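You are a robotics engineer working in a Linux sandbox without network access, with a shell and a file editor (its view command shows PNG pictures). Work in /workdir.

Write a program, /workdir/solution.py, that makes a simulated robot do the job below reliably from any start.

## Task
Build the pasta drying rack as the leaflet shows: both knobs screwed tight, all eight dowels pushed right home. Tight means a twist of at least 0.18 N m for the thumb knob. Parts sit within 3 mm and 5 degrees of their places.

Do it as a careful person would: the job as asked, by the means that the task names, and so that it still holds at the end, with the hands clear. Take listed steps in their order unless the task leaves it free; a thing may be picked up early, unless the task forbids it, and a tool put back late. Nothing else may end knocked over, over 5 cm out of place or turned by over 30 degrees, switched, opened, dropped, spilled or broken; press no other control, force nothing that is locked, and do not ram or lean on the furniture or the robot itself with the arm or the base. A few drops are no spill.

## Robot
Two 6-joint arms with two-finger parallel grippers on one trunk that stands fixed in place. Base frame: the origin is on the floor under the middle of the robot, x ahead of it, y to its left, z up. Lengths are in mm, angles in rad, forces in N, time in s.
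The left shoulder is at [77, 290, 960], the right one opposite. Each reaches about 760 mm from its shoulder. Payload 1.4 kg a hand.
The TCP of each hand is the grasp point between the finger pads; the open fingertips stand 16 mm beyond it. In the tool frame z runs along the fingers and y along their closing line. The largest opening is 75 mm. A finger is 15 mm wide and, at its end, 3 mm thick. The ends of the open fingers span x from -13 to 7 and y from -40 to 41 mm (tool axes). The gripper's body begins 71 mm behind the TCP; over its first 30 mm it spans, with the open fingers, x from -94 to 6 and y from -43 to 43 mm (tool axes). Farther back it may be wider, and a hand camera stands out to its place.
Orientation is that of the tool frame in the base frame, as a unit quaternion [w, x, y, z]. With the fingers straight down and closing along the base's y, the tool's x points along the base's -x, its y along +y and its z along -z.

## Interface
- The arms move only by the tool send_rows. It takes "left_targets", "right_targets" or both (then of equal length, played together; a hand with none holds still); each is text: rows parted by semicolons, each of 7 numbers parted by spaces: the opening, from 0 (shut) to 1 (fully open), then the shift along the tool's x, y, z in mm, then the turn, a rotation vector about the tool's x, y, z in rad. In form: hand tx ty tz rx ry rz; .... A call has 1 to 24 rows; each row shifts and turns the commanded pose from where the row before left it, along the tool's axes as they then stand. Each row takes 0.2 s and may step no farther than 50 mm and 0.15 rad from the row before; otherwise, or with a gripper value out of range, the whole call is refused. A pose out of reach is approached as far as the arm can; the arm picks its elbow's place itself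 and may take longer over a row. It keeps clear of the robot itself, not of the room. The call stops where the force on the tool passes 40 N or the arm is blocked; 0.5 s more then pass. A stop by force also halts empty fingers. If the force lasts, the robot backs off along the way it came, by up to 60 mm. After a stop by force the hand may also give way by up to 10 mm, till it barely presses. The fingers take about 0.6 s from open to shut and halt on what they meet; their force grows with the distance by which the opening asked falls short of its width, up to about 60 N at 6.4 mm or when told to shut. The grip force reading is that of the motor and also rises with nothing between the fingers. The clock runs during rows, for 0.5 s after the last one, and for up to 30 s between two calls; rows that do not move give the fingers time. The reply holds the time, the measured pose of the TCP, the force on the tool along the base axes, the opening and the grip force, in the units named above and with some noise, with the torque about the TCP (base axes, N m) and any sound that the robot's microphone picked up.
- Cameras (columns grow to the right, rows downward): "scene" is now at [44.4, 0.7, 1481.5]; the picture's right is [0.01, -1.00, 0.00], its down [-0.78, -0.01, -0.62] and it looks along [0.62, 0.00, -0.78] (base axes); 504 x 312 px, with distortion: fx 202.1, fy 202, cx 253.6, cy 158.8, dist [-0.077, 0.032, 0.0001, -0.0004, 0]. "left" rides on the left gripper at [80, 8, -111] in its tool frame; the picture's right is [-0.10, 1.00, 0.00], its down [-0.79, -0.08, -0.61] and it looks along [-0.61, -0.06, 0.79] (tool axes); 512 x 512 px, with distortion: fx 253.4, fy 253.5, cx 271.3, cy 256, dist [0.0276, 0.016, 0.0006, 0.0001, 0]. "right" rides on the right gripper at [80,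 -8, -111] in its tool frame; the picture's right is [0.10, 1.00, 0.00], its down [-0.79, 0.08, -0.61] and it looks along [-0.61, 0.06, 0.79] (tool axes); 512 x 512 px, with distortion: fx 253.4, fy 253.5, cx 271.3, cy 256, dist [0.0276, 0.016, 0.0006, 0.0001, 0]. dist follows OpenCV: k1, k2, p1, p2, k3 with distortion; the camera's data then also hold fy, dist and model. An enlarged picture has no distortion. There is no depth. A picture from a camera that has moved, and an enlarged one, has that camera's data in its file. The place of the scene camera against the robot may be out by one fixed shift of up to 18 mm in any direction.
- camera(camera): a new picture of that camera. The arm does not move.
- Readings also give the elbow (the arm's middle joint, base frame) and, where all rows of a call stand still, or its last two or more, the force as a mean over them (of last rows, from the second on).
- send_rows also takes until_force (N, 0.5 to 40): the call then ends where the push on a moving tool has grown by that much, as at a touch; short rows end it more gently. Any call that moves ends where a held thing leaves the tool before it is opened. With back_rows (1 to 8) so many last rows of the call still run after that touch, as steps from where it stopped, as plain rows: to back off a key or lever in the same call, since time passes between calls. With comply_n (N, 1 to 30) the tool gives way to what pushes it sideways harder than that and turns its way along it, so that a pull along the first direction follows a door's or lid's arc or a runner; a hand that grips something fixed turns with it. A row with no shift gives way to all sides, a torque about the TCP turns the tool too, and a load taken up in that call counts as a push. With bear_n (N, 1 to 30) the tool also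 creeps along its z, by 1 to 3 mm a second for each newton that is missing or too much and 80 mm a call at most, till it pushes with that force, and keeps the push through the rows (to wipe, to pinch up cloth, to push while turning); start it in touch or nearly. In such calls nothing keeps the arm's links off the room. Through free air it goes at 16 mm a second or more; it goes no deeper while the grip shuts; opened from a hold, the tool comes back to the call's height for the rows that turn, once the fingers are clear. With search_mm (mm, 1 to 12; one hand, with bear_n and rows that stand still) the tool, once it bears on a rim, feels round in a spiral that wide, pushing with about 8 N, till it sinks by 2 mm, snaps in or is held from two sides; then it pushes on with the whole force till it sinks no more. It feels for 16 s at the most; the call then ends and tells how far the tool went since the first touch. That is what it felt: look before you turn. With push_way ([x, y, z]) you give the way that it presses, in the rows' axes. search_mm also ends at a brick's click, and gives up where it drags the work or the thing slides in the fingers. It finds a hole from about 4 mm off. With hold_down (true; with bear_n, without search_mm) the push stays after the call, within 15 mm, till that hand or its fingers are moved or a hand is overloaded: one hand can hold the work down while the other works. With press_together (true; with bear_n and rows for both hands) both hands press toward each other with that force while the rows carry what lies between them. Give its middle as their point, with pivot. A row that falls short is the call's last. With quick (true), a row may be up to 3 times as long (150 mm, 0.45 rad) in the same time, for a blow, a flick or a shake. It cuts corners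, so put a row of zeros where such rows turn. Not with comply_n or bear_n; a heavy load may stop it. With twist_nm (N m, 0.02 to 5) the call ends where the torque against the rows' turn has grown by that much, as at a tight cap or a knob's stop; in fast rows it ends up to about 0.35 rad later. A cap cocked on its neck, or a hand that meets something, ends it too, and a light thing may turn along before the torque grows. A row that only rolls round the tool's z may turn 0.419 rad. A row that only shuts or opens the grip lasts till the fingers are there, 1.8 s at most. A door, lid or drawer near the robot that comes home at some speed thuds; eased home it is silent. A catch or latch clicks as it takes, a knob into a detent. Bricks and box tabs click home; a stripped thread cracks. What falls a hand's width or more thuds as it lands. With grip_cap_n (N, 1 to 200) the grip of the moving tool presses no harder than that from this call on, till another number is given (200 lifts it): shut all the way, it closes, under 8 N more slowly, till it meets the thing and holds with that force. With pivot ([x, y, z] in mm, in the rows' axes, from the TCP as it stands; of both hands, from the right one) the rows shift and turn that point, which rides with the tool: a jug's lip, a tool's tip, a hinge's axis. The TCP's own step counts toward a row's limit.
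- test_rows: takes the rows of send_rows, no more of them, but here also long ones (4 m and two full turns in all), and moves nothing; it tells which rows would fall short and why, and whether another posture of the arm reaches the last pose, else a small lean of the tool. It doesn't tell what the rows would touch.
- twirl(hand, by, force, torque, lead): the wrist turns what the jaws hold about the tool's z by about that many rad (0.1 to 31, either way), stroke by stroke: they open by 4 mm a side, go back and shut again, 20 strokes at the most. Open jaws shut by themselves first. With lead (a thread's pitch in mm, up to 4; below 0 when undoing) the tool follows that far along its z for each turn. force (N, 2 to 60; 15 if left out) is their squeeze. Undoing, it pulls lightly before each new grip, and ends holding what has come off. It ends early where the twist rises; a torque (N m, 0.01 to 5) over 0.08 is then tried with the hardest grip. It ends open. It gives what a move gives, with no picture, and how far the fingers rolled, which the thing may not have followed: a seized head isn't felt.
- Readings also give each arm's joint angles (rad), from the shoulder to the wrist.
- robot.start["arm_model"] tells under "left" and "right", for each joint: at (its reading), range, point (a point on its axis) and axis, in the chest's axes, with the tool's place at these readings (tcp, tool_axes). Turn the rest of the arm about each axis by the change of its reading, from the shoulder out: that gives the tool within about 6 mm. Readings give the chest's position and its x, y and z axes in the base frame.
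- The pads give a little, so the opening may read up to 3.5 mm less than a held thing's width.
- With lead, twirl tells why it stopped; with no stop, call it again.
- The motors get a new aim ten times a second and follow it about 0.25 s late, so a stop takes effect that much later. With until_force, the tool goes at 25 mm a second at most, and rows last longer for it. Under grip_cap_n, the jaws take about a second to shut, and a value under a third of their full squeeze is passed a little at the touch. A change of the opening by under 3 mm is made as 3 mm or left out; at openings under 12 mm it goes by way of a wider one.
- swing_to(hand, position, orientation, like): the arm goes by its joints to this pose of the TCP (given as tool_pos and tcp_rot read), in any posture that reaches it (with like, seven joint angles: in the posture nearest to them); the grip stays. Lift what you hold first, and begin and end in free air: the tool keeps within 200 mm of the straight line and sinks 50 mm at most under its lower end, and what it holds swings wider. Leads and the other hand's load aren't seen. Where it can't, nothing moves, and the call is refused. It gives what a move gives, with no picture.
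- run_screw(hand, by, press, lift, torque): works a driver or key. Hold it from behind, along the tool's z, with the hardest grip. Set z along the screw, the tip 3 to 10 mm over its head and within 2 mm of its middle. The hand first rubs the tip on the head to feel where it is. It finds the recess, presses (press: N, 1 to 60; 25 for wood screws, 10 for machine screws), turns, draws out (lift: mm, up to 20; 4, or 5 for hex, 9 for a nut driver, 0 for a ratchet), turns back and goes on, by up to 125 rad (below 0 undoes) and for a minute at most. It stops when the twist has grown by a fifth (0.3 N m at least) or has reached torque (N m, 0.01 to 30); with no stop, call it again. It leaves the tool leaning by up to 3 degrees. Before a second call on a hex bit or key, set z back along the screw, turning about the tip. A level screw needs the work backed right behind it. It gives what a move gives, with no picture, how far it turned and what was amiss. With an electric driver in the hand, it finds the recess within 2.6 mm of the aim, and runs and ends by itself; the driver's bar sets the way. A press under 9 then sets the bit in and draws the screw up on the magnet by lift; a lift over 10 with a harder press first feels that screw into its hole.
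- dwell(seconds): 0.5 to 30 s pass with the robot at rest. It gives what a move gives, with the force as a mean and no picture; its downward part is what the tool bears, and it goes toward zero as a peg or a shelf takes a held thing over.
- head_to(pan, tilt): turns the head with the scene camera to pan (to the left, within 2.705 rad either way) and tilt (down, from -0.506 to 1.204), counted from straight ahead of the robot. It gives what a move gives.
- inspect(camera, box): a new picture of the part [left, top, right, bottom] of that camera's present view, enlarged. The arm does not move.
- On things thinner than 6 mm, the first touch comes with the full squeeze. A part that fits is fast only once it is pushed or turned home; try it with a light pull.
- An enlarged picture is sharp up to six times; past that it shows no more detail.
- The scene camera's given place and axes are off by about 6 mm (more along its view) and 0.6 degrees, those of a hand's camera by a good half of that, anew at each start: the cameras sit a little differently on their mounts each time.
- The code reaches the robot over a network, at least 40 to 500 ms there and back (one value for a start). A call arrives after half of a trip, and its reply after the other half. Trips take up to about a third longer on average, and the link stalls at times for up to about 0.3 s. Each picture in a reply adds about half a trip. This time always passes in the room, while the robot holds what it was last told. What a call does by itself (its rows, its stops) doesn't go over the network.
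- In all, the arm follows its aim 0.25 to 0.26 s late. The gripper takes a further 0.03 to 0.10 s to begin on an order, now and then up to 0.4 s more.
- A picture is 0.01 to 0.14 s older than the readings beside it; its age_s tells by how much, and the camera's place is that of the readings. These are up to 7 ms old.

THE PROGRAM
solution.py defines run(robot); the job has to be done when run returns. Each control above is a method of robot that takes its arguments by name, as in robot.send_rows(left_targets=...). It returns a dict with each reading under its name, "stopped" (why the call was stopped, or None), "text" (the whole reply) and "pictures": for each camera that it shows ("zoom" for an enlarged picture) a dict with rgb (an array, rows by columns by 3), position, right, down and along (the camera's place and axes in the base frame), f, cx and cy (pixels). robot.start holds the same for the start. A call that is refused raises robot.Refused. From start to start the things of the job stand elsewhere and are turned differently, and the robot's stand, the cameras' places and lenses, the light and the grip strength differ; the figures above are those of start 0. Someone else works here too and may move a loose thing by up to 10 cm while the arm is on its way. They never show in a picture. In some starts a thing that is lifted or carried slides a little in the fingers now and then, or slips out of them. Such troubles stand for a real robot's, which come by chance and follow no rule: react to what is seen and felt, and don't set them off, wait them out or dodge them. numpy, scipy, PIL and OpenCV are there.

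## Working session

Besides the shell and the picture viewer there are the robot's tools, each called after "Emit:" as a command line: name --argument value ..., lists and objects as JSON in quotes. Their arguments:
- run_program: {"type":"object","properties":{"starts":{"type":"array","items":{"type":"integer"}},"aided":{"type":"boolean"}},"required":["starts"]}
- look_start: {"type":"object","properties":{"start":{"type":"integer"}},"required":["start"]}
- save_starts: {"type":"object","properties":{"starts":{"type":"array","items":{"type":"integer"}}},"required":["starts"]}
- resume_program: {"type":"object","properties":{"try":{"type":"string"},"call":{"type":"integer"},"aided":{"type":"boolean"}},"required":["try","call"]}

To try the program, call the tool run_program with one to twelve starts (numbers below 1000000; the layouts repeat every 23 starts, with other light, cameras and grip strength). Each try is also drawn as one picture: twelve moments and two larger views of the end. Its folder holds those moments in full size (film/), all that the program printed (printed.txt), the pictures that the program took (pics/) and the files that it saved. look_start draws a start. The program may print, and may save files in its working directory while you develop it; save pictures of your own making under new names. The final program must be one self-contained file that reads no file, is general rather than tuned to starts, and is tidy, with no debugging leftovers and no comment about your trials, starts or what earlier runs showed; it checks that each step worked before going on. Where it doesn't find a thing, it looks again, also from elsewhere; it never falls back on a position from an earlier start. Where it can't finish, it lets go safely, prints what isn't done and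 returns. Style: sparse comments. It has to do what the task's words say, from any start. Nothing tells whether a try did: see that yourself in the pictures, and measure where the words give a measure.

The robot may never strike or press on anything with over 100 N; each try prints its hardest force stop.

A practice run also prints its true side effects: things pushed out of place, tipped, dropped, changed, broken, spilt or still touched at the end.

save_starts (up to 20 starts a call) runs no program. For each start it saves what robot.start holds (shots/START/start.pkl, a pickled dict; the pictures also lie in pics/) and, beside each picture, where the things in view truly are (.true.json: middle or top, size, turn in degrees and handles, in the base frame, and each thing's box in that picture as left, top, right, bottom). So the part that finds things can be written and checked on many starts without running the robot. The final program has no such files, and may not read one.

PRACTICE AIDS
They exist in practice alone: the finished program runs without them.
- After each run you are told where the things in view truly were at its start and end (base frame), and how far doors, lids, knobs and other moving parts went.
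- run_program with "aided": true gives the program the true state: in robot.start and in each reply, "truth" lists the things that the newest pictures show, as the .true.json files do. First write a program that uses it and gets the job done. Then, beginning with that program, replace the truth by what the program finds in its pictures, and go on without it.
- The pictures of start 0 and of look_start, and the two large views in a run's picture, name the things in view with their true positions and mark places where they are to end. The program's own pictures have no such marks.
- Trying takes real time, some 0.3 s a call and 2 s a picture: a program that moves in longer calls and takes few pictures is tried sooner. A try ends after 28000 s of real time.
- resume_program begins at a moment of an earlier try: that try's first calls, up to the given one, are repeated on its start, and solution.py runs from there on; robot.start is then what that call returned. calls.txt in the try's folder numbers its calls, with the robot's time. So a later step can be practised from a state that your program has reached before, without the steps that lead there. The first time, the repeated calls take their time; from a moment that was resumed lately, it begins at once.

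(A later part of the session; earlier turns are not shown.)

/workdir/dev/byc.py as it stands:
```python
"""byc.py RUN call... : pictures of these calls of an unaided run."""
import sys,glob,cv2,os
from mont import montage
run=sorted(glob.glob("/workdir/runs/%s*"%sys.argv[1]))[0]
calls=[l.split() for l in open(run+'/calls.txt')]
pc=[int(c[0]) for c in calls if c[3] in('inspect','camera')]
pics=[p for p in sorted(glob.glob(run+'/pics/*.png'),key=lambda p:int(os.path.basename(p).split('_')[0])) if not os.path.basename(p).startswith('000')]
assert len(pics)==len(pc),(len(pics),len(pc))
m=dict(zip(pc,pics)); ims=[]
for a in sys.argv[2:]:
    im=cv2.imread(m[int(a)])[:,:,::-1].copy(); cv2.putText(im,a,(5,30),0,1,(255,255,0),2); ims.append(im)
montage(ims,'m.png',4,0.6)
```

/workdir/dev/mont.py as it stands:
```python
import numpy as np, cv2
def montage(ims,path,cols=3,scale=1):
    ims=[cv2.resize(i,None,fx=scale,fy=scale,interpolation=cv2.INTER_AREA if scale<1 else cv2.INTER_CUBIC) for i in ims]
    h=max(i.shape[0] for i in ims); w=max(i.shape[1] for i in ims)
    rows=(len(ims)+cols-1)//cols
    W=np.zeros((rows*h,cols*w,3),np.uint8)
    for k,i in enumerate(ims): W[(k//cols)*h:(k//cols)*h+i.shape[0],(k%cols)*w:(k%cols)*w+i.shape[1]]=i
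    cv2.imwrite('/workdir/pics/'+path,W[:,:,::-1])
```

Emit:
run_program --starts '[495,496,497,498,499,500,501,502,503,504,505,508]'

```text
start 495: the program ran to its end; ended at 1979 s after 1914 calls; force stops 0; side effects: pasta post is still touched; picture: runs/075_start495/film.png
truly, at the start (base frame, mm): pasta rack foot middle [457.0, 21.0, 762.0], turned -91.0 degrees; pasta rack post middle [535.0, -111.0, 864.0], turned -91.0 degrees; pasta rack post middle [533.0, -191.0, 864.0], turned -91.0 degrees; pasta rack beam middle [471.0, 144.0, 767.0], turned -83.0 degrees; drying dowel middle [328.0, 323.0, 766.0], turned 179.0 degrees; drying dowel middle [368.0, 322.0, 766.0], turned 179.0 degrees; drying dowel middle [408.0, 322.0, 766.0], turned 179.0 degrees; drying dowel middle [448.0, 321.0, 766.0], turned 179.0 degrees; drying dowel middle [316.0, -277.0, 766.0], turned 179.0 degrees; drying dowel middle [356.0, -278.0, 766.0], turned 179.0 degrees; drying dowel middle [396.0, -278.0, 766.0], turned 179.0 degrees; drying dowel middle [436.0, -279.0, 766.0], turned 179.0 degrees; thumb knob middle [460.0, -145.0, 760.0], turned -4.0 degrees; thumb knob middle [352.0, -130.0, 760.0], turned -178.0 degrees; blue work board middle [437.0, 21.0, 754.0], turned -91.0 degrees
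truly, at the end (base frame, mm): pasta rack foot middle [451.0, 19.0, 762.0], turned -92.0 degrees; pasta rack post middle [535.0, -111.0, 864.0], turned -91.0 degrees; pasta rack post middle [255.0, -481.0, 973.0], turned -79.0 degrees; pasta rack beam middle [471.0, 144.0, 767.0], turned -83.0 degrees; drying dowel middle [328.0, 323.0, 766.0], turned 179.0 degrees; drying dowel middle [368.0, 322.0, 766.0], turned 179.0 degrees; drying dowel middle [408.0, 322.0, 766.0], turned 179.0 degrees; drying dowel middle [448.0, 321.0, 766.0], turned 179.0 degrees; drying dowel middle [316.0, -277.0, 766.0], turned 179.0 degrees; drying dowel middle [356.0, -278.0, 766.0], turned 179.0 degrees; drying dowel middle [396.0, -278.0, 766.0], turned 179.0 degrees; drying dowel middle [436.0, -279.0, 766.0], turned 179.0 degrees; thumb knob middle [460.0, -145.0, 760.0], turned -4.0 degrees; thumb knob middle [352.0, -130.0, 760.0], turned -178.0 degrees; yellow t-shirt middle [560.0, -547.0, 772.0], its own corners (two of the hem, then the upper outer ends) [[565.0, -626.0, 741.0], [556.0, -554.0, 741.0], [659.0, -498.0, 741.0], [484.0, -602.0, 741.0]], the middle of its top edge [583.0, -463.0, 745.0], 20% lying open; checked towel middle [575.0, 570.0, 764.0], its own corners [[472.0, 656.0, 745.0], [549.0, 576.0, 741.0], [693.0, 578.0, 741.0], [609.0, 462.0, 742.0]], 16% lying open
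Stopped because the post would not go in. Not done: a post, a post, the beam, a knob, a knob, a dowel from the left, a dowel from the left, a dowel from the left, a dowel from the left, a dowel from the right, a dowel from the right, a dowel from the right, a dowel from the right, a last look.
While standing down: there is no place to lay the post down

start 496: the program ran to its end; ended at 1341 s after 1257 calls; force stops 0; side effects: none; picture: runs/075_start496/film.png
truly, at the start (base frame, mm): pasta rack foot middle [451.0, 9.0, 762.0], turned -92.0 degrees; pasta rack post middle [526.0, -124.0, 864.0], turned -92.0 degrees; pasta rack post middle [523.0, -204.0, 864.0], turned -92.0 degrees; pasta rack beam middle [459.0, 115.0, 767.0], turned 86.0 degrees; drying dowel middle [328.0, 315.0, 766.0], turned 178.0 degrees; drying dowel middle [368.0, 313.0, 766.0], turned 178.0 degrees; drying dowel middle [408.0, 311.0, 766.0], turned 178.0 degrees; drying dowel middle [448.0, 310.0, 766.0], turned 178.0 degrees; drying dowel middle [304.0, -285.0, 766.0], turned 178.0 degrees; drying dowel middle [344.0, -287.0, 766.0], turned 178.0 degrees; drying dowel middle [384.0, -288.0, 766.0], turned 178.0 degrees; drying dowel middle [424.0, -290.0, 766.0], turned 178.0 degrees; thumb knob middle [439.0, -108.0, 760.0], turned -166.0 degrees; thumb knob middle [296.0, -94.0, 760.0], turned -52.0 degrees; blue work board middle [431.0, 10.0, 754.0], turned -92.0 degrees
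truly, at the end (base frame, mm): pasta rack foot middle [416.0, 3.0, 762.0], turned -94.0 degrees; pasta rack post middle [316.0, 10.0, 866.0], turned -6.0 degrees; pasta rack post middle [515.0, -4.0, 866.0], turned -95.0 degrees; pasta rack beam middle [415.0, 2.0, 957.0], turned 86.0 degrees; drying dowel middle [484.0, 75.0, 955.0], turned 171.0 degrees; drying dowel middle [441.0, 78.0, 955.0], turned 171.0 degrees; drying dowel middle [399.0, 81.0, 955.0], turned 171.0 degrees; drying dowel middle [357.0, 84.0, 955.0], turned 171.0 degrees; drying dowel middle [473.0, -79.0, 955.0], turned 1.0 degrees; drying dowel middle [431.0, -76.0, 955.0], turned 1.0 degrees; drying dowel middle [388.0, -73.0, 955.0], turned 88.0 degrees; drying dowel middle [346.0, -70.0, 955.0], turned 88.0 degrees; thumb knob middle [316.0, 10.0, 980.0], turned 76.0 degrees; thumb knob middle [515.0, -4.0, 980.0], turned 97.0 degrees; yellow t-shirt middle [561.0, -547.0, 772.0], its own corners (two of the hem, then the upper outer ends) [[565.0, -626.0, 741.0], [557.0, -554.0, 741.0], [659.0, -498.0, 741.0], [484.0, -602.0, 741.0]], the middle of its top edge [583.0, -463.0, 745.0], 20% lying open; checked towel middle [574.0, 571.0, 764.0], its own corners [[472.0, 657.0, 745.0], [549.0, 577.0, 741.0], [692.0, 579.0, 741.0], [608.0, 462.0, 742.0]], 16% lying open
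The rack is built; the knobs took 0.38 and 0.37 N m.

start 497: the program ran to its end; ended at 1695 s after 1239 calls; force stops 0; side effects: none; picture: runs/075_start497/film.png
truly, at the start (base frame, mm): pasta rack foot middle [516.0, -36.0, 762.0], turned -90.0 degrees; pasta rack post middle [596.0, -166.0, 864.0], turned -90.0 degrees; pasta rack post middle [596.0, -246.0, 864.0], turned -90.0 degrees; pasta rack beam middle [516.0, 119.0, 767.0], turned -90.0 degrees; drying dowel middle [381.0, 264.0, 766.0], turned -180.0 degrees; drying dowel middle [421.0, 264.0, 766.0], turned -180.0 degrees; drying dowel middle [461.0, 264.0, 766.0], turned -180.0 degrees; drying dowel middle [501.0, 264.0, 766.0], turned -180.0 degrees; drying dowel middle [381.0, -336.0, 766.0], turned -180.0 degrees; drying dowel middle [421.0, -336.0, 766.0], turned -180.0 degrees; drying dowel middle [461.0, -336.0, 766.0], turned -180.0 degrees; drying dowel middle [501.0, -336.0, 766.0], turned -180.0 degrees; thumb knob middle [486.0, -176.0, 760.0], turned -90.0 degrees; thumb knob middle [341.0, -147.0, 760.0], turned -151.0 degrees; blue work board middle [496.0, -36.0, 754.0], turned -90.0 degrees
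truly, at the end (base frame, mm): pasta rack foot middle [414.0, -12.0, 762.0], turned -88.0 degrees; pasta rack post middle [314.0, -14.0, 866.0], turned 0.0 degrees; pasta rack post middle [514.0, -9.0, 866.0], turned -90.0 degrees; pasta rack beam middle [414.0, -12.0, 957.0], turned -88.0 degrees; drying dowel middle [475.0, 67.0, 955.0], turned 176.0 degrees; drying dowel middle [432.0, 66.0, 955.0], turned 177.0 degrees; drying dowel middle [391.0, 65.0, 955.0], turned 95.0 degrees; drying dowel middle [349.0, 63.0, 955.0], turned 94.0 degrees; drying dowel middle [480.0, -87.0, 955.0], turned 7.0 degrees; drying dowel middle [437.0, -89.0, 955.0], turned 89.0 degrees; drying dowel middle [396.0, -90.0, 955.0], turned 82.0 degrees; drying dowel middle [353.0, -91.0, 955.0], turned 6.0 degrees; thumb knob middle [314.0, -14.0, 980.0], turned 164.0 degrees; thumb knob middle [514.0, -9.0, 980.0], turned 0.0 degrees; checked towel middle [624.0, 520.0, 764.0], its own corners [[522.0, 606.0, 745.0], [599.0, 526.0, 741.0], [743.0, 528.0, 741.0], [658.0, 412.0, 742.0]], 16% lying open; yellow t-shirt middle [610.0, -597.0, 772.0], its own corners (two of the hem, then the upper outer ends) [[615.0, -676.0, 741.0], [606.0, -604.0, 741.0], [709.0, -548.0, 741.0], [534.0, -652.0, 741.0]], the middle of its top edge [633.0, -513.0, 745.0], 20% lying open
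The rack is built; the knobs took 0.36 and 0.33 N m.

start 498: the program ran to its end; ended at 1546 s after 1420 calls; force stops 0; side effects: none; picture: runs/075_start498/film.png
truly, at the start (base frame, mm): pasta rack foot middle [555.0, -23.0, 762.0], turned -93.0 degrees; pasta rack post middle [629.0, -156.0, 864.0], turned -93.0 degrees; pasta rack post middle [626.0, -236.0, 864.0], turned -93.0 degrees; pasta rack beam middle [411.0, 116.0, 767.0], turned 79.0 degrees; drying dowel middle [434.0, 283.0, 766.0], turned 177.0 degrees; drying dowel middle [474.0, 281.0, 766.0], turned 177.0 degrees; drying dowel middle [514.0, 279.0, 766.0], turned 177.0 degrees; drying dowel middle [554.0, 278.0, 766.0], turned 177.0 degrees; drying dowel middle [407.0, -316.0, 766.0], turned 177.0 degrees; drying dowel middle [447.0, -318.0, 766.0], turned 177.0 degrees; drying dowel middle [487.0, -320.0, 766.0], turned 177.0 degrees; drying dowel middle [527.0, -322.0, 766.0], turned 177.0 degrees; thumb knob middle [544.0, -191.0, 760.0], turned -4.0 degrees; thumb knob middle [395.0, -164.0, 760.0], turned -153.0 degrees; blue work board middle [535.0, -22.0, 754.0], turned -93.0 degrees
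truly, at the end (base frame, mm): pasta rack foot middle [455.0, -39.0, 762.0], turned -94.0 degrees; pasta rack post middle [554.0, -47.0, 866.0], turned -96.0 degrees; pasta rack post middle [355.0, -32.0, 866.0], turned -96.0 degrees; pasta rack beam middle [454.0, -39.0, 957.0], turned 86.0 degrees; drying dowel middle [523.0, 33.0, 954.0], turned 173.0 degrees; drying dowel middle [481.0, 36.0, 955.0], turned 170.0 degrees; drying dowel middle [440.0, 39.0, 955.0], turned 170.0 degrees; drying dowel middle [397.0, 42.0, 955.0], turned 170.0 degrees; drying dowel middle [511.0, -121.0, 955.0], turned -2.0 degrees; drying dowel middle [470.0, -118.0, 955.0], turned 1.0 degrees; drying dowel middle [427.0, -115.0, 955.0], turned 42.0 degrees; drying dowel middle [385.0, -112.0, 955.0], turned 88.0 degrees; thumb knob middle [355.0, -32.0, 980.0], turned -134.0 degrees; thumb knob middle [554.0, -47.0, 980.0], turned 80.0 degrees
The rack is built; the knobs took 0.39 and 0.35 N m.

start 499: the program ran to its end; ended at 1667 s after 1364 calls; force stops 0; side effects: none; picture: runs/075_start499/film.png
truly, at the start (base frame, mm): pasta rack foot middle [561.0, -14.0, 762.0], turned -90.0 degrees; pasta rack post middle [641.0, -143.0, 864.0], turned -90.0 degrees; pasta rack post middle [641.0, -223.0, 864.0], turned -90.0 degrees; pasta rack beam middle [450.0, 131.0, 767.0], turned 74.0 degrees; drying dowel middle [426.0, 286.0, 766.0], turned -180.0 degrees; drying dowel middle [466.0, 286.0, 766.0], turned -180.0 degrees; drying dowel middle [506.0, 286.0, 766.0], turned -180.0 degrees; drying dowel middle [546.0, 286.0, 766.0], turned -180.0 degrees; drying dowel middle [427.0, -314.0, 766.0], turned -180.0 degrees; drying dowel middle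 [467.0, -314.0, 766.0], turned -180.0 degrees; drying dowel middle [507.0, -314.0, 766.0], turned -180.0 degrees; drying dowel middle [547.0, -314.0, 766.0], turned -180.0 degrees; thumb knob middle [539.0, -116.0, 760.0], turned 31.0 degrees; thumb knob middle [400.0, -175.0, 760.0], turned -119.0 degrees; blue work board middle [541.0, -14.0, 754.0], turned -90.0 degrees
truly, at the end (base frame, mm): pasta rack foot middle [460.0, -16.0, 762.0], turned -91.0 degrees; pasta rack post middle [559.0, -18.0, 866.0], turned -92.0 degrees; pasta rack post middle [360.0, -14.0, 866.0], turned -93.0 degrees; pasta rack beam middle [459.0, -17.0, 957.0], turned 89.0 degrees; drying dowel middle [524.0, 60.0, 954.0], turned 177.0 degrees; drying dowel middle [482.0, 60.0, 955.0], turned 174.0 degrees; drying dowel middle [440.0, 61.0, 955.0], turned 92.0 degrees; drying dowel middle [397.0, 62.0, 955.0], turned 91.0 degrees; drying dowel middle [521.0, -95.0, 955.0], turned 3.0 degrees; drying dowel middle [478.0, -94.0, 955.0], turned 4.0 degrees; drying dowel middle [437.0, -94.0, 955.0], turned 50.0 degrees; drying dowel middle [395.0, -93.0, 955.0], turned 4.0 degrees; thumb knob middle [360.0, -14.0, 980.0], turned -95.0 degrees; thumb knob middle [559.0, -18.0, 980.0], turned 122.0 degrees
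The rack is built; the knobs took 0.38 and 0.33 N m.

start 500: the program ran to its end; ended at 1613 s after 1176 calls; force stops 0; side effects: none; picture: runs/075_start500/film.png
truly, at the start (base frame, mm): pasta rack foot middle [518.0, 87.0, 762.0], turned -103.0 degrees; pasta rack post middle [646.0, -51.0, 864.0], turned -91.0 degrees; pasta rack post middle [645.0, -131.0, 864.0], turned -91.0 degrees; pasta rack beam middle [569.0, 235.0, 767.0], turned -91.0 degrees; drying dowel middle [436.0, 382.0, 766.0], turned 179.0 degrees; drying dowel middle [476.0, 382.0, 766.0], turned 179.0 degrees; drying dowel middle [516.0, 381.0, 766.0], turned 179.0 degrees; drying dowel middle [556.0, 381.0, 766.0], turned 179.0 degrees; drying dowel middle [429.0, -218.0, 766.0], turned 179.0 degrees; drying dowel middle [469.0, -218.0, 766.0], turned 179.0 degrees; drying dowel middle [509.0, -219.0, 766.0], turned 179.0 degrees; drying dowel middle [549.0, -219.0, 766.0], turned 179.0 degrees; thumb knob middle [563.0, -88.0, 760.0], turned 27.0 degrees; thumb knob middle [410.0, -38.0, 760.0], turned -175.0 degrees; blue work board middle [547.0, 81.0, 754.0], turned -91.0 degrees; yellow t-shirt middle [660.0, -497.0, 772.0], its own corners (two of the hem, then the upper outer ends) [[665.0, -576.0, 741.0], [656.0, -504.0, 741.0], [759.0, -448.0, 741.0], [584.0, -552.0, 741.0]], the middle of its top edge [683.0, -413.0, 745.0], 20% lying open
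truly, at the end (base frame, mm): pasta rack foot middle [463.0, 84.0, 762.0], turned -92.0 degrees; pasta rack post middle [563.0, 81.0, 866.0], turned -94.0 degrees; pasta rack post middle [363.0, 88.0, 866.0], turned -4.0 degrees; pasta rack beam middle [463.0, 84.0, 957.0], turned -92.0 degrees; drying dowel middle [528.0, 159.0, 955.0], turned 176.0 degrees; drying dowel middle [487.0, 161.0, 955.0], turned 173.0 degrees; drying dowel middle [445.0, 162.0, 955.0], turned 173.0 degrees; drying dowel middle [403.0, 163.0, 955.0], turned 173.0 degrees; drying dowel middle [524.0, 5.0, 955.0], turned 4.0 degrees; drying dowel middle [482.0, 6.0, 955.0], turned 3.0 degrees; drying dowel middle [440.0, 7.0, 955.0], turned 84.0 degrees; drying dowel middle [398.0, 9.0, 955.0], turned 90.0 degrees; thumb knob middle [363.0, 88.0, 980.0], turned -86.0 degrees; thumb knob middle [563.0, 81.0, 980.0], turned 16.0 degrees; yellow t-shirt middle [660.0, -497.0, 772.0], its own corners (two of the hem, then the upper outer ends) [[665.0, -576.0, 741.0], [656.0, -504.0, 741.0], [759.0, -448.0, 741.0], [584.0, -552.0, 741.0]], the middle of its top edge [683.0, -413.0, 745.0], 20% lying open
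The rack is built; the knobs took 0.37 and 0.39 N m.

start 501: the program ran to its end; ended at 1798 s after 1218 calls; force stops 0; side effects: none; picture: runs/075_start501/film.png
truly, at the start (base frame, mm): pasta rack foot middle [533.0, 8.0, 762.0], turned -87.0 degrees; pasta rack post middle [592.0, -159.0, 864.0], turned -90.0 degrees; pasta rack post middle [593.0, -239.0, 864.0], turned -90.0 degrees; pasta rack beam middle [413.0, 148.0, 767.0], turned -87.0 degrees; drying dowel middle [375.0, 270.0, 766.0], turned -180.0 degrees; drying dowel middle [415.0, 270.0, 766.0], turned -180.0 degrees; drying dowel middle [455.0, 270.0, 766.0], turned -180.0 degrees; drying dowel middle [495.0, 271.0, 766.0], turned -180.0 degrees; drying dowel middle [378.0, -330.0, 766.0], turned -180.0 degrees; drying dowel middle [418.0, -330.0, 766.0], turned -180.0 degrees; drying dowel middle [458.0, -330.0, 766.0], turned -180.0 degrees; drying dowel middle [498.0, -329.0, 766.0], turned -180.0 degrees; thumb knob middle [524.0, -200.0, 760.0], turned -137.0 degrees; thumb knob middle [346.0, -157.0, 760.0], turned -175.0 degrees; blue work board middle [492.0, -29.0, 754.0], turned -90.0 degrees; yellow t-shirt middle [610.0, -597.0, 772.0], its own corners (two of the hem, then the upper outer ends) [[615.0, -676.0, 741.0], [606.0, -604.0, 741.0], [709.0, -548.0, 741.0], [534.0, -652.0, 741.0]], the middle of its top edge [633.0, -513.0, 745.0], 20% lying open
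truly, at the end (base frame, mm): pasta rack foot middle [419.0, -4.0, 762.0], turned -91.0 degrees; pasta rack post middle [518.0, -5.0, 866.0], turned -92.0 degrees; pasta rack post middle [319.0, -3.0, 866.0], turned -92.0 degrees; pasta rack beam middle [419.0, -4.0, 957.0], turned -91.0 degrees; drying dowel middle [482.0, 73.0, 955.0], turned 175.0 degrees; drying dowel middle [440.0, 73.0, 955.0], turned 175.0 degrees; drying dowel middle [399.0, 73.0, 955.0], turned 93.0 degrees; drying dowel middle [357.0, 74.0, 955.0], turned 92.0 degrees; drying dowel middle [481.0, -82.0, 955.0], turned 74.0 degrees; drying dowel middle [440.0, -82.0, 955.0], turned 87.0 degrees; drying dowel middle [397.0, -81.0, 955.0], turned 58.0 degrees; drying dowel middle [354.0, -81.0, 955.0], turned 4.0 degrees; thumb knob middle [319.0, -3.0, 980.0], turned 135.0 degrees; thumb knob middle [518.0, -5.0, 980.0], turned -22.0 degrees; yellow t-shirt middle [610.0, -597.0, 772.0], its own corners (two of the hem, then the upper outer ends) [[615.0, -676.0, 741.0], [606.0, -604.0, 741.0], [709.0, -548.0, 741.0], [534.0, -652.0, 741.0]], the middle of its top edge [633.0, -513.0, 745.0], 20% lying open; checked towel middle [624.0, 520.0, 764.0], its own corners [[522.0, 606.0, 745.0], [599.0, 526.0, 741.0], [743.0, 528.0, 741.0], [658.0, 412.0, 742.0]], 16% lying open
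The rack is built; the knobs took 0.38 and 0.36 N m.

start 502: the program ran to its end; ended at 1813 s after 1443 calls; force stops 0; side effects: none; picture: runs/075_start502/film.png
truly, at the start (base frame, mm): pasta rack foot middle [457.0, -40.0, 762.0], turned -116.0 degrees; pasta rack post middle [628.0, -173.0, 864.0], turned -92.0 degrees; pasta rack post middle [625.0, -253.0, 864.0], turned -92.0 degrees; pasta rack beam middle [494.0, 110.0, 767.0], turned 89.0 degrees; drying dowel middle [431.0, 265.0, 766.0], turned 178.0 degrees; drying dowel middle [471.0, 264.0, 766.0], turned 178.0 degrees; drying dowel middle [511.0, 262.0, 766.0], turned 178.0 degrees; drying dowel middle [551.0, 261.0, 766.0], turned 178.0 degrees; drying dowel middle [407.0, -334.0, 766.0], turned 178.0 degrees; drying dowel middle [447.0, -336.0, 766.0], turned 178.0 degrees; drying dowel middle [487.0, -337.0, 766.0], turned 178.0 degrees; drying dowel middle [527.0, -339.0, 766.0], turned 178.0 degrees; thumb knob middle [538.0, -187.0, 760.0], turned 178.0 degrees; thumb knob middle [369.0, -190.0, 760.0], turned -51.0 degrees; blue work board middle [534.0, -39.0, 754.0], turned -92.0 degrees
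truly, at the end (base frame, mm): pasta rack foot middle [444.0, -13.0, 762.0], turned -92.0 degrees; pasta rack post middle [344.0, -10.0, 866.0], turned -93.0 degrees; pasta rack post middle [543.0, -16.0, 866.0], turned -93.0 degrees; pasta rack beam middle [443.0, -13.0, 957.0], turned 88.0 degrees; drying dowel middle [508.0, 62.0, 954.0], turned 176.0 degrees; drying dowel middle [466.0, 64.0, 955.0], turned 173.0 degrees; drying dowel middle [426.0, 65.0, 955.0], turned 90.0 degrees; drying dowel middle [382.0, 66.0, 955.0], turned 91.0 degrees; drying dowel middle [504.0, -92.0, 955.0], turned 2.0 degrees; drying dowel middle [462.0, -91.0, 955.0], turned 86.0 degrees; drying dowel middle [420.0, -90.0, 955.0], turned 47.0 degrees; drying dowel middle [378.0, -89.0, 955.0], turned 3.0 degrees; thumb knob middle [344.0, -10.0, 980.0], turned 65.0 degrees; thumb knob middle [543.0, -16.0, 980.0], turned -162.0 degrees
The rack is built; the knobs took 0.41 and 0.34 N m.

start 503: the program ran to its end; ended at 1798 s after 1285 calls; force stops 0; side effects: none; picture: runs/075_start503/film.png
truly, at the start (base frame, mm): pasta rack foot middle [551.0, -2.0, 762.0], turned 76.0 degrees; pasta rack post middle [646.0, -155.0, 864.0], turned -89.0 degrees; pasta rack post middle [646.0, -235.0, 864.0], turned -89.0 degrees; pasta rack beam middle [563.0, 129.0, 767.0], turned -89.0 degrees; drying dowel middle [426.0, 273.0, 766.0], turned -179.0 degrees; drying dowel middle [466.0, 273.0, 766.0], turned -179.0 degrees; drying dowel middle [506.0, 274.0, 766.0], turned -179.0 degrees; drying dowel middle [546.0, 274.0, 766.0], turned -179.0 degrees; drying dowel middle [432.0, -327.0, 766.0], turned -179.0 degrees; drying dowel middle [472.0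, -327.0, 766.0], turned -179.0 degrees; drying dowel middle [512.0, -326.0, 766.0], turned -179.0 degrees; drying dowel middle [552.0, -326.0, 766.0], turned -179.0 degrees; thumb knob middle [552.0, -148.0, 760.0], turned 2.0 degrees; thumb knob middle [407.0, -160.0, 760.0], turned 76.0 degrees; blue work board middle [544.0, -26.0, 754.0], turned -89.0 degrees
truly, at the end (base frame, mm): pasta rack foot middle [465.0, -5.0, 762.0], turned 90.0 degrees; pasta rack post middle [565.0, -6.0, 866.0], turned -92.0 degrees; pasta rack post middle [365.0, -5.0, 866.0], turned -92.0 degrees; pasta rack beam middle [465.0, -5.0, 957.0], turned -90.0 degrees; drying dowel middle [528.0, 72.0, 955.0], turned 178.0 degrees; drying dowel middle [486.0, 72.0, 954.0], turned 175.0 degrees; drying dowel middle [444.0, 72.0, 954.0], turned 175.0 degrees; drying dowel middle [404.0, 72.0, 955.0], turned 92.0 degrees; drying dowel middle [529.0, -83.0, 955.0], turned 6.0 degrees; drying dowel middle [486.0, -83.0, 955.0], turned 5.0 degrees; drying dowel middle [444.0, -83.0, 955.0], turned 61.0 degrees; drying dowel middle [402.0, -83.0, 955.0], turned 5.0 degrees; thumb knob middle [366.0, -5.0, 980.0], turned -122.0 degrees; thumb knob middle [565.0, -6.0, 980.0], turned -44.0 degrees
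The rack is built; the knobs took 0.37 and 0.38 N m.

start 504: the program ran to its end; ended at 1515 s after 1456 calls; force stops 0; side effects: none; picture: runs/075_start504/film.png
truly, at the start (base frame, mm): pasta rack foot middle [470.0, 22.0, 762.0], turned 94.0 degrees; pasta rack post middle [645.0, -98.0, 864.0], turned -88.0 degrees; pasta rack post middle [647.0, -177.0, 864.0], turned -88.0 degrees; pasta rack beam middle [463.0, 137.0, 767.0], turned 94.0 degrees; drying dowel middle [416.0, 325.0, 766.0], turned -178.0 degrees; drying dowel middle [456.0, 327.0, 766.0], turned -178.0 degrees; drying dowel middle [496.0, 328.0, 766.0], turned -178.0 degrees; drying dowel middle [536.0, 329.0, 766.0], turned -178.0 degrees; drying dowel middle [435.0, -274.0, 766.0], turned -178.0 degrees; drying dowel middle [475.0, -273.0, 766.0], turned -178.0 degrees; drying dowel middle [515.0, -272.0, 766.0], turned -178.0 degrees; drying dowel middle [555.0, -270.0, 766.0], turned -178.0 degrees; thumb knob middle [599.0, -140.0, 760.0], turned -137.0 degrees; thumb knob middle [432.0, -132.0, 760.0], turned 78.0 degrees; blue work board middle [541.0, 29.0, 754.0], turned -88.0 degrees
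truly, at the end (base frame, mm): pasta rack foot middle [461.0, 5.0, 762.0], turned 86.0 degrees; pasta rack post middle [361.0, 11.0, 866.0], turned -95.0 degrees; pasta rack post middle [561.0, -1.0, 866.0], turned -94.0 degrees; pasta rack beam middle [461.0, 5.0, 957.0], turned 86.0 degrees; drying dowel middle [529.0, 78.0, 954.0], turned 174.0 degrees; drying dowel middle [487.0, 81.0, 954.0], turned 171.0 degrees; drying dowel middle [445.0, 84.0, 955.0], turned 100.0 degrees; drying dowel middle [403.0, 86.0, 955.0], turned 171.0 degrees; drying dowel middle [518.0, -77.0, 955.0], turned 1.0 degrees; drying dowel middle [476.0, -74.0, 955.0], turned 1.0 degrees; drying dowel middle [435.0, -71.0, 955.0], turned 6.0 degrees; drying dowel middle [393.0, -68.0, 955.0], turned 88.0 degrees; thumb knob middle [361.0, 11.0, 980.0], turned 83.0 degrees; thumb knob middle [560.0, -1.0, 980.0], turned -54.0 degrees; yellow t-shirt middle [660.0, -547.0, 772.0], its own corners (two of the hem, then the upper outer ends) [[665.0, -626.0, 741.0], [656.0, -554.0, 741.0], [759.0, -498.0, 741.0], [584.0, -602.0, 741.0]], the middle of its top edge [683.0, -463.0, 745.0], 20% lying open
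The rack is built; the knobs took 0.36 and 0.34 N m.

start 505: the program ran to its end; ended at 1469 s after 1257 calls; force stops 0; side effects: none; picture: runs/075_start505/film.png
truly, at the start (base frame, mm): pasta rack foot middle [465.0, -41.0, 762.0], turned -89.0 degrees; pasta rack post middle [547.0, -169.0, 864.0], turned -89.0 degrees; pasta rack post middle [549.0, -249.0, 864.0], turned -89.0 degrees; pasta rack beam middle [421.0, 109.0, 767.0], turned 90.0 degrees; drying dowel middle [326.0, 257.0, 766.0], turned -179.0 degrees; drying dowel middle [366.0, 258.0, 766.0], turned -179.0 degrees; drying dowel middle [406.0, 258.0, 766.0], turned -179.0 degrees; drying dowel middle [446.0, 259.0, 766.0], turned -179.0 degrees; drying dowel middle [335.0, -343.0, 766.0], turned -179.0 degrees; drying dowel middle [375.0, -342.0, 766.0], turned -179.0 degrees; drying dowel middle [415.0, -341.0, 766.0], turned -179.0 degrees; drying dowel middle [455.0, -341.0, 766.0], turned -179.0 degrees; thumb knob middle [461.0, -149.0, 760.0], turned 89.0 degrees; thumb knob middle [367.0, -182.0, 760.0], turned -89.0 degrees; blue work board middle [445.0, -41.0, 754.0], turned -89.0 degrees; checked towel middle [574.0, 520.0, 764.0], its own corners [[472.0, 606.0, 745.0], [549.0, 526.0, 741.0], [693.0, 528.0, 741.0], [608.0, 412.0, 742.0]], 16% lying open
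truly, at the end (base frame, mm): pasta rack foot middle [407.0, -17.0, 762.0], turned -88.0 degrees; pasta rack post middle [307.0, -20.0, 866.0], turned 0.0 degrees; pasta rack post middle [506.0, -14.0, 866.0], turned -90.0 degrees; pasta rack beam middle [406.0, -17.0, 957.0], turned 92.0 degrees; drying dowel middle [466.0, 62.0, 955.0], turned 178.0 degrees; drying dowel middle [424.0, 61.0, 955.0], turned 177.0 degrees; drying dowel middle [382.0, 59.0, 955.0], turned 177.0 degrees; drying dowel middle [340.0, 58.0, 955.0], turned 97.0 degrees; drying dowel middle [472.0, -92.0, 955.0], turned 7.0 degrees; drying dowel middle [430.0, -94.0, 955.0], turned 90.0 degrees; drying dowel middle [388.0, -95.0, 955.0], turned 56.0 degrees; drying dowel middle [346.0, -97.0, 955.0], turned 7.0 degrees; thumb knob middle [307.0, -20.0, 980.0], turned -25.0 degrees; thumb knob middle [506.0, -14.0, 980.0], turned 155.0 degrees; checked towel middle [574.0, 520.0, 764.0], its own corners [[472.0, 606.0, 745.0], [549.0, 526.0, 741.0], [693.0, 528.0, 741.0], [608.0, 412.0, 742.0]], 16% lying open; yellow t-shirt middle [560.0, -597.0, 772.0], its own corners (two of the hem, then the upper outer ends) [[565.0, -676.0, 741.0], [556.0, -604.0, 741.0], [659.0, -548.0, 741.0], [484.0, -652.0, 741.0]], the middle of its top edge [583.0, -513.0, 745.0], 20% lying open
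The rack is built; the knobs took 0.39 and 0.34 N m.

start 508: the program ran to its end; ended at 968 s after 646 calls; force stops 0; side effects: none; picture: runs/075_start508/film.png
truly, at the start (base frame, mm): pasta rack foot middle [517.0, 82.0, 762.0], turned -89.0 degrees; pasta rack post middle [599.0, -47.0, 864.0], turned -89.0 degrees; pasta rack post middle [600.0, -127.0, 864.0], turned -89.0 degrees; pasta rack beam middle [475.0, 221.0, 767.0], turned 103.0 degrees; drying dowel middle [377.0, 380.0, 766.0], turned -179.0 degrees; drying dowel middle [417.0, 381.0, 766.0], turned -179.0 degrees; drying dowel middle [457.0, 381.0, 766.0], turned -179.0 degrees; drying dowel middle [497.0, 382.0, 766.0], turned -179.0 degrees; drying dowel middle [387.0, -220.0, 766.0], turned -179.0 degrees; drying dowel middle [427.0, -219.0, 766.0], turned -179.0 degrees; drying dowel middle [467.0, -219.0, 766.0], turned -179.0 degrees; drying dowel middle [507.0, -218.0, 766.0], turned -179.0 degrees; thumb knob middle [531.0, -36.0, 760.0], turned -146.0 degrees; thumb knob middle [349.0, -90.0, 760.0], turned -6.0 degrees; blue work board middle [497.0, 82.0, 754.0], turned -89.0 degrees
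truly, at the end (base frame, mm): pasta rack foot middle [414.0, 70.0, 762.0], turned -91.0 degrees; pasta rack post middle [514.0, 69.0, 866.0], turned -93.0 degrees; pasta rack post middle [314.0, 71.0, 866.0], turned -91.0 degrees; pasta rack beam middle [414.0, 71.0, 957.0], turned 90.0 degrees; drying dowel middle [377.0, 380.0, 766.0], turned -179.0 degrees; drying dowel middle [417.0, 381.0, 766.0], turned -179.0 degrees; drying dowel middle [457.0, 381.0, 766.0], turned -179.0 degrees; drying dowel middle [497.0, 382.0, 766.0], turned -179.0 degrees; drying dowel middle [387.0, -220.0, 766.0], turned -179.0 degrees; drying dowel middle [427.0, -219.0, 766.0], turned -179.0 degrees; drying dowel middle [467.0, -219.0, 766.0], turned -179.0 degrees; drying dowel middle [507.0, -218.0, 766.0], turned -179.0 degrees; thumb knob middle [514.0, 69.0, 980.0], turned 13.0 degrees; thumb knob middle [349.0, -90.0, 760.0], turned -6.0 degrees; yellow t-shirt middle [611.0, -497.0, 772.0], its own corners (two of the hem, then the upper outer ends) [[615.0, -576.0, 741.0], [607.0, -504.0, 741.0], [709.0, -448.0, 741.0], [534.0, -552.0, 741.0]], the middle of its top edge [633.0, -413.0, 745.0], 20% lying open
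Stopped because the knob is not where it was. Not done: a knob, a dowel from the left, a dowel from the left, a dowel from the left, a dowel from the left, a dowel from the right, a dowel from the right, a dowel from the right, a dowel from the right, a last look.
```

```bash
cd /workdir; cat > dev/seq.py <<'E'
import itertools,sys,glob
L=[l.split() for l in open(glob.glob('/workdir/runs/%s*'%sys.argv[1])[0]+'/calls.txt')]
a,b=map(int,sys.argv[2:4]); s=''
for k,g in itertools.groupby(L[a:b],key=lambda l:l[3]):
    g=list(g)
    s+=' %s%s%d'%(('[%s]'%g[0][0] if k!='send_rows' else ''),{'send_rows':'r','inspect':'i','swing_to':'S','camera':'C','head_to':'H'}[k],len(g))
print(s)
E
python3 dev/seq.py 075_start495 60 420; python3 dev/seq.py 075_start508 480 700; python3 -c "
import cv2,numpy as np
cv2.imwrite('pics/m.png',np.vstack([cv2.imread('runs/075_start%d/film.png'%n)[:600] for n in (495,508)]))"
```

```text
 [61]i18 r1 [80]i2 r6 [88]i7 r1 [96]i4 r5 [105]i4 r24 [133]i4 r22 [159]i4 r7 [170]i4 r1 [175]S1 r1 [177]i1 r1 [179]i1 r1 [181]i1 r1 [183]i1 r1 [185]i1 r1 [187]i3 r2 [192]i3 r1 [196]i3 r5 [204]S1 r1 [206]S1 [207]i19 r2 [228]i7 r1 [236]i4 r8 [248]i4 r16 [268]i4 r26 [298]i4 r24 [326]i4 r26 [356]i4 r25 [385]i4 r1 [390]i3 r23 [416]i4 r1
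 r1 [482]i1 r16 [499]i1 r11 [511]i2 r1 [514]S1 [515]i17 r1 [533]i2 r1 [536]S1 [537]i17 r1 [555]i2 r1 [558]S1 [559]i17 r1 [577]i2 r1 [580]S1 [581]i17 r1 [599]i2 r1 [602]S1 [603]i17 r1 [621]i2 r1 [624]S1 [625]i17 r1 [643]i2 r1 [646]S1
```

View /workdir/pics/m.png

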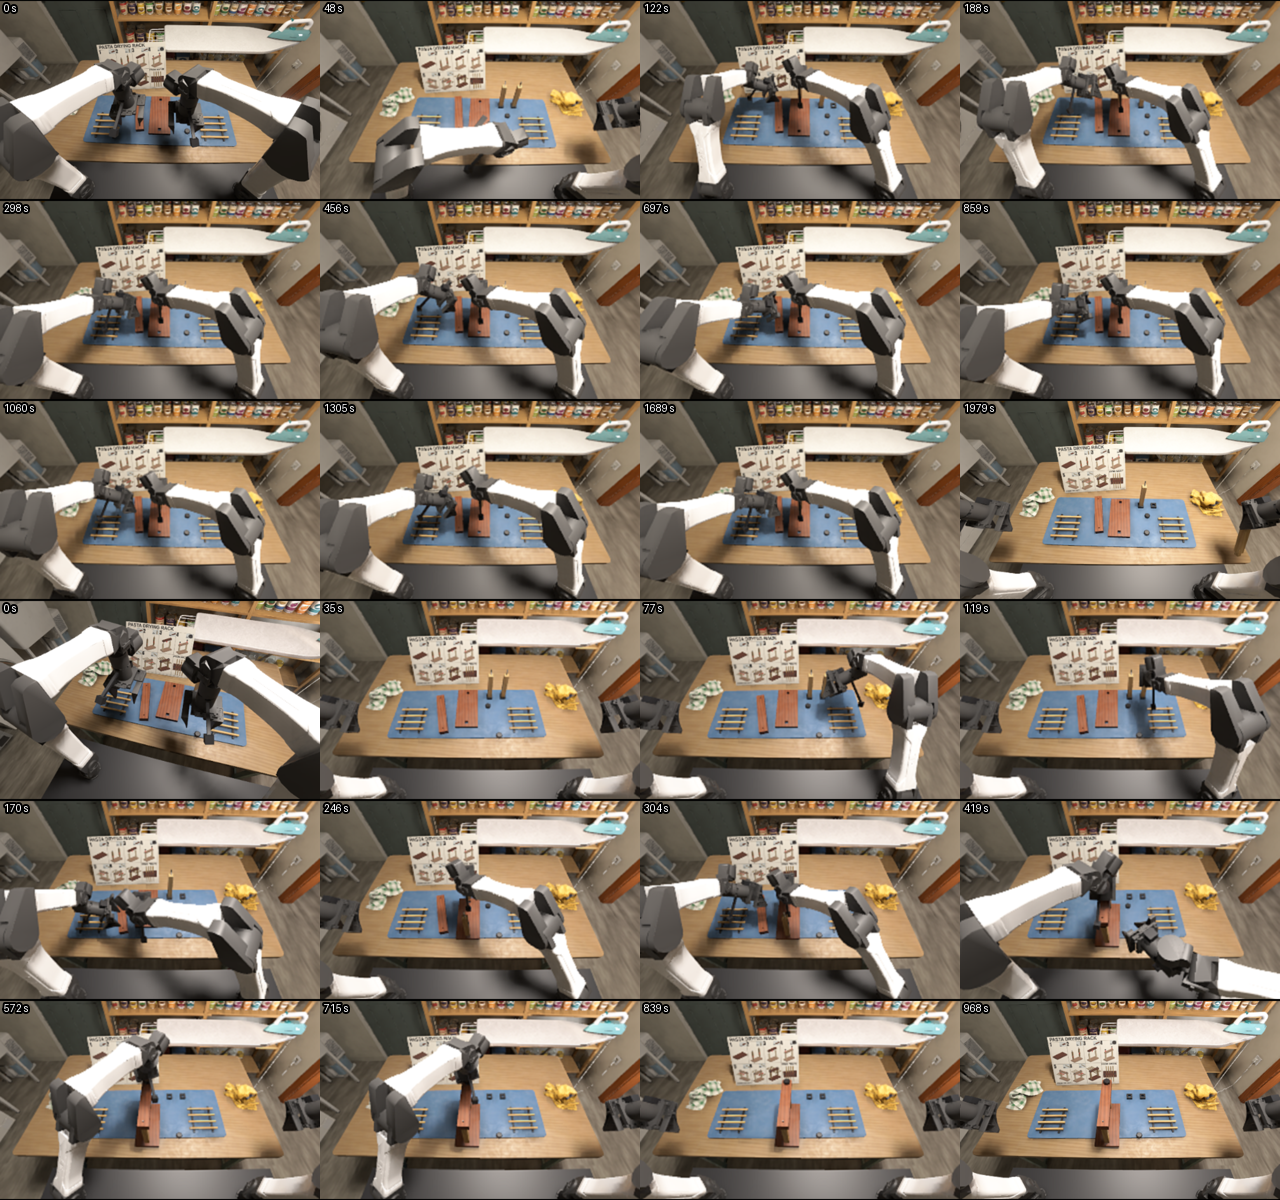

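```bash
cd /workdir; cp dev/driver.txt solution.py; python3 dev/byc.py 075_start508 511 512 533 534 555 556 577 578; cp pics/m.png pics/m1.png; python3 dev/byc.py 075_start495 133 134 135 136 159 160 161 162 170 171 172 173 187 188 189 196 
```

```text
(no output)
```

Emit:
run_program --starts '[495,508]' --aided true

```text
start 495: the program ran to its end; ended at 1765 s after 1245 calls; force stops 0; side effects: none; picture: runs/076_start495/film.png
truly, at the start (base frame, mm): pasta rack foot middle [457.0, 21.0, 762.0], turned -91.0 degrees; pasta rack post middle [535.0, -111.0, 864.0], turned -91.0 degrees; pasta rack post middle [533.0, -191.0, 864.0], turned -91.0 degrees; pasta rack beam middle [471.0, 144.0, 767.0], turned -83.0 degrees; drying dowel middle [328.0, 323.0, 766.0], turned 179.0 degrees; drying dowel middle [368.0, 322.0, 766.0], turned 179.0 degrees; drying dowel middle [408.0, 322.0, 766.0], turned 179.0 degrees; drying dowel middle [448.0, 321.0, 766.0], turned 179.0 degrees; drying dowel middle [316.0, -277.0, 766.0], turned 179.0 degrees; drying dowel middle [356.0, -278.0, 766.0], turned 179.0 degrees; drying dowel middle [396.0, -278.0, 766.0], turned 179.0 degrees; drying dowel middle [436.0, -279.0, 766.0], turned 179.0 degrees; thumb knob middle [460.0, -145.0, 760.0], turned -4.0 degrees; thumb knob middle [352.0, -130.0, 760.0], turned -178.0 degrees; blue work board middle [437.0, 21.0, 754.0], turned -91.0 degrees
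truly, at the end (base frame, mm): pasta rack foot middle [408.0, 11.0, 762.0], turned -91.0 degrees; pasta rack post middle [308.0, 13.0, 866.0], turned -3.0 degrees; pasta rack post middle [508.0, 10.0, 866.0], turned -92.0 degrees; pasta rack beam middle [408.0, 12.0, 957.0], turned -91.0 degrees; drying dowel middle [472.0, 88.0, 954.0], turned 174.0 degrees; drying dowel middle [430.0, 89.0, 954.0], turned 174.0 degrees; drying dowel middle [388.0, 89.0, 955.0], turned 174.0 degrees; drying dowel middle [346.0, 90.0, 955.0], turned 174.0 degrees; drying dowel middle [470.0, -67.0, 955.0], turned 4.0 degrees; drying dowel middle [428.0, -66.0, 955.0], turned 92.0 degrees; drying dowel middle [386.0, -65.0, 955.0], turned 92.0 degrees; drying dowel middle [343.0, -65.0, 955.0], turned 93.0 degrees; thumb knob middle [308.0, 13.0, 980.0], turned -93.0 degrees; thumb knob middle [508.0, 10.0, 980.0], turned 0.0 degrees; yellow t-shirt middle [560.0, -547.0, 772.0], its own corners (two of the hem, then the upper outer ends) [[565.0, -626.0, 741.0], [556.0, -554.0, 741.0], [659.0, -498.0, 741.0], [484.0, -602.0, 741.0]], the middle of its top edge [583.0, -463.0, 745.0], 20% lying open; checked towel middle [575.0, 570.0, 764.0], its own corners [[472.0, 656.0, 745.0], [549.0, 576.0, 741.0], [693.0, 578.0, 741.0], [609.0, 462.0, 742.0]], 16% lying open
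The rack is built; the knobs took 0.34 and 0.38 N m.
FINISHED call 1244 t 1753.8
FINISHED truth lean [0. 1.] knobs z [980.0, 980.0] side [-0.7 -0.7 -0.7 -0.7  0.7  0.7  0.7 -0.3] out [ 0.  0. -0. -0.  1.  1.  0.  1.] z [-3. -3. -2. -2. -2. -2. -2. -2.]

start 508: the program ran to its end; ended at 983 s after 647 calls; force stops 0; side effects: none; picture: runs/076_start508/film.png
truly, at the start (base frame, mm): pasta rack foot middle [517.0, 82.0, 762.0], turned -89.0 degrees; pasta rack post middle [599.0, -47.0, 864.0], turned -89.0 degrees; pasta rack post middle [600.0, -127.0, 864.0], turned -89.0 degrees; pasta rack beam middle [475.0, 221.0, 767.0], turned 103.0 degrees; drying dowel middle [377.0, 380.0, 766.0], turned -179.0 degrees; drying dowel middle [417.0, 381.0, 766.0], turned -179.0 degrees; drying dowel middle [457.0, 381.0, 766.0], turned -179.0 degrees; drying dowel middle [497.0, 382.0, 766.0], turned -179.0 degrees; drying dowel middle [387.0, -220.0, 766.0], turned -179.0 degrees; drying dowel middle [427.0, -219.0, 766.0], turned -179.0 degrees; drying dowel middle [467.0, -219.0, 766.0], turned -179.0 degrees; drying dowel middle [507.0, -218.0, 766.0], turned -179.0 degrees; thumb knob middle [531.0, -36.0, 760.0], turned -146.0 degrees; thumb knob middle [349.0, -90.0, 760.0], turned -6.0 degrees; blue work board middle [497.0, 82.0, 754.0], turned -89.0 degrees
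truly, at the end (base frame, mm): pasta rack foot middle [413.0, 70.0, 762.0], turned -90.0 degrees; pasta rack post middle [513.0, 70.0, 866.0], turned -93.0 degrees; pasta rack post middle [313.0, 70.0, 866.0], turned -91.0 degrees; pasta rack beam middle [413.0, 70.0, 957.0], turned 90.0 degrees; drying dowel middle [377.0, 380.0, 766.0], turned -179.0 degrees; drying dowel middle [417.0, 381.0, 766.0], turned -179.0 degrees; drying dowel middle [457.0, 381.0, 766.0], turned -179.0 degrees; drying dowel middle [497.0, 382.0, 766.0], turned -179.0 degrees; drying dowel middle [387.0, -220.0, 766.0], turned -179.0 degrees; drying dowel middle [427.0, -219.0, 766.0], turned -179.0 degrees; drying dowel middle [467.0, -219.0, 766.0], turned -179.0 degrees; drying dowel middle [507.0, -218.0, 766.0], turned -179.0 degrees; thumb knob middle [513.0, 70.0, 980.0], turned 17.0 degrees; thumb knob middle [349.0, -90.0, 760.0], turned -6.0 degrees; blue work board middle [497.0, 82.0, 754.0], turned -89.0 degrees; yellow t-shirt middle [611.0, -497.0, 772.0], its own corners (two of the hem, then the upper outer ends) [[615.0, -576.0, 741.0], [607.0, -504.0, 741.0], [709.0, -448.0, 741.0], [534.0, -552.0, 741.0]], the middle of its top edge [633.0, -413.0, 745.0], 20% lying open
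TROUBLE Missing('the knob is not where it was')
TROUBLE Missing('the knob is not where it was')
TROUBLE Missing('the knob is not where it was')
TROUBLE Missing('the knob is not where it was')
TROUBLE Missing('the knob is not where it was')
TROUBLE Missing('the knob is not where it was')
TROUBLE Missing('the knob is not where it was')
Traceback (most recent call last):
```

```bash
cd /workdir; n=$(grep -n "STEP set_knob" runs/076_start508/log.txt | sed -n 2p | cut -d: -f1); sed -n "$n,+42p" runs/076_start508/log.txt | cut -c1-220; grep -n "sighting knob\|est-true" runs/076_start508/log.txt | cut -c1-400| head -8
```

```text
STEP set_knob [] call 512 t 817 real 715
   fetch left knob 8 [-3.46  0.    9.  ] [ 0.87  0.   -0.5 ]
   stand off 0 [  0.   0. -10. -20.   0.   0.   0.   0. -10.   0.]
  fit353 [515] l5+s5 t=823 (0.2s) s=0.4 kn:0.28/170
  fit354 [515] l5+s5 t=823 (0.2s) s=0.4 kn:0.35/173
  fit355 [515] l5+s5 t=823 (0.2s) s=1.3 kn:0.37/176
  fit356 [515] l5+s5 t=823 (0.2s) s=0.6 kn:0.32/175
   at take:262 < fetch:173 < bring:56 < start_knob:269 < set_knob:393 call 515
TROUBLE Missing('the knob is not where it was')
STEP recover [False] call 515 t 823 real 721
  fit357 [524] s3 t=829 (0.1s) s=1.2 fo:0.99/150 be:0.95/118 po:0.90/13 po:0.96/37
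  fit358 [524] s3 t=829 (0.1s) s=0.9 fo:1.00/150 be:0.95/118 po:0.85/13 po:0.98/37
  fit359 [525] s5 t=829 (0.0s) s=0.1 do:1.00/67
  fit360 [525] s5 t=829 (0.0s) s=0.1 do:1.00/67
  fit361 [526] s5 t=829 (0.0s) s=0.1 do:1.00/74
  fit362 [526] s5 t=829 (0.0s) s=0.2 do:1.00/72
  fit363 [527] s5 t=829 (0.0s) s=0.1 do:1.00/66
  fit364 [527] s5 t=829 (0.0s) s=0.1 do:1.00/66
  fit365 [528] s5 t=829 (0.0s) s=0.1 do:1.00/68
  fit366 [528] s5 t=829 (0.1s) s=0.1 do:1.00/67
  fit367 [529] s5 t=829 (0.0s) s=0.1 do:0.98/69
  fit368 [529] s5 t=829 (0.0s) s=0.4 do:0.95/68
  fit369 [530] s5 t=829 (0.0s) s=0.1 do:0.95/73
  fit370 [530] s5 t=829 (0.0s) s=0.5 do:0.97/73
  fit371 [531] s5 t=829 (0.0s) s=0.1 do:0.96/78
  fit372 [531] s5 t=829 (0.0s) s=0.5 do:0.99/74
  fit373 [532] s5 t=829 (0.0s) s=0.2 do:0.99/71
  fit374 [532] s5 t=829 (0.0s) s=0.5 do:0.97/71
  fit375 [533] s6 t=829 (0.0s) s=0.5 kn:0.95/56
  fit376 [534] s5 t=829 (0.0s) s=0.2 kn:0.37/47
  fit377 [534] s5 t=829 (0.0s) s=0.8 kn:0.46/46
  fit378 [534] s5 t=829 (0.0s) s=1.9 kn:0.78/40
  fit379 [534] s5 t=829 (0.0s) s=0.8 kn:0.34/48
  fit380 [534] s5 t=829 (0.0s) s=1.8 kn:0.56/47
  fit381 [534] s5 t=829 (0.0s) s=3.0 kn:0.57/40
  fit382 [534] s5 t=829 (0.0s) s=0.5 kn:0.41/34
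  fit383 [534] s5 t=829 (0.0s) s=0.7 kn:0.29/39
  fit384 [534] s5 t=829 (0.0s) s=1.4 kn:0.43/39
  fit385 [534] s5 t=829 (0.0s) s=1.6 kn:0.60/23
   sighting knob 0.8 10 False 0.78 40 [219.54 374.14 754.51] [ 0.92 -0.39 -0.  ]
STEP set_knob [] call 534 t 829 real 734
   fetch left knob 8 [-7.29  0.   12.37] [ 0.87  0.   -0.5 ]
   stand off 0 [ 0.  0.  0. -8.  0.  0.  0.  0. -2.  0.]
48:   sighting knob 0.99 10 False 1.0 45 [522.64 -40.8  751.17] [-0.  0.  1.]
59:   sighting knob 0.8 10 False 0.79 40 [207.89 375.11 754.47] [ 0.92 -0.39 -0.  ]
108:  est-true: foot [ 4.  -5.1 -1.1] beam [ 5.  -3.9 -1. ] post [ 3.1 -5.7 -1. ] post [ 2.8 -5.9 -1. ] dowel [ 7.1 -3.9 -1. ] dowel [ 7.  -3.3 -1. ] dowel [ 7.2 -4.8 -1. ] dowel [ 7.  -4.3 -0.9] dowel [ 1.3 -5.7 -1. ] dowel [ 1.  -5.5 -1. ] dowel [ 1.2 -5.1 -1. ] dowel [ 1.1 -5.2 -1. ] knob [ 3.2 -5.2 -0.5] knob [-120.8  462.4   -5.7]
670:   sighting knob 0.8 10 False 0.78 40 [219.54 374.14 754.51] [ 0.92 -0.39 -0.  ]
710:   sighting knob 0.8 10 False 0.78 40 [219.53 374.   754.52] [ 0.92 -0.39 -0.  ]
774:   sighting knob 0.79 10 False 0.73 40 [216.67 367.56 754.51] [ 0.92 -0.4  -0.  ]
838:   sighting knob 0.81 10 False 0.74 40 [217.99 370.47 754.52] [ 0.92 -0.4  -0.  ]
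902:   sighting knob 0.81 10 False 0.74 40 [219.72 374.28 754.55] [ 0.92 -0.39 -0.  ]
```

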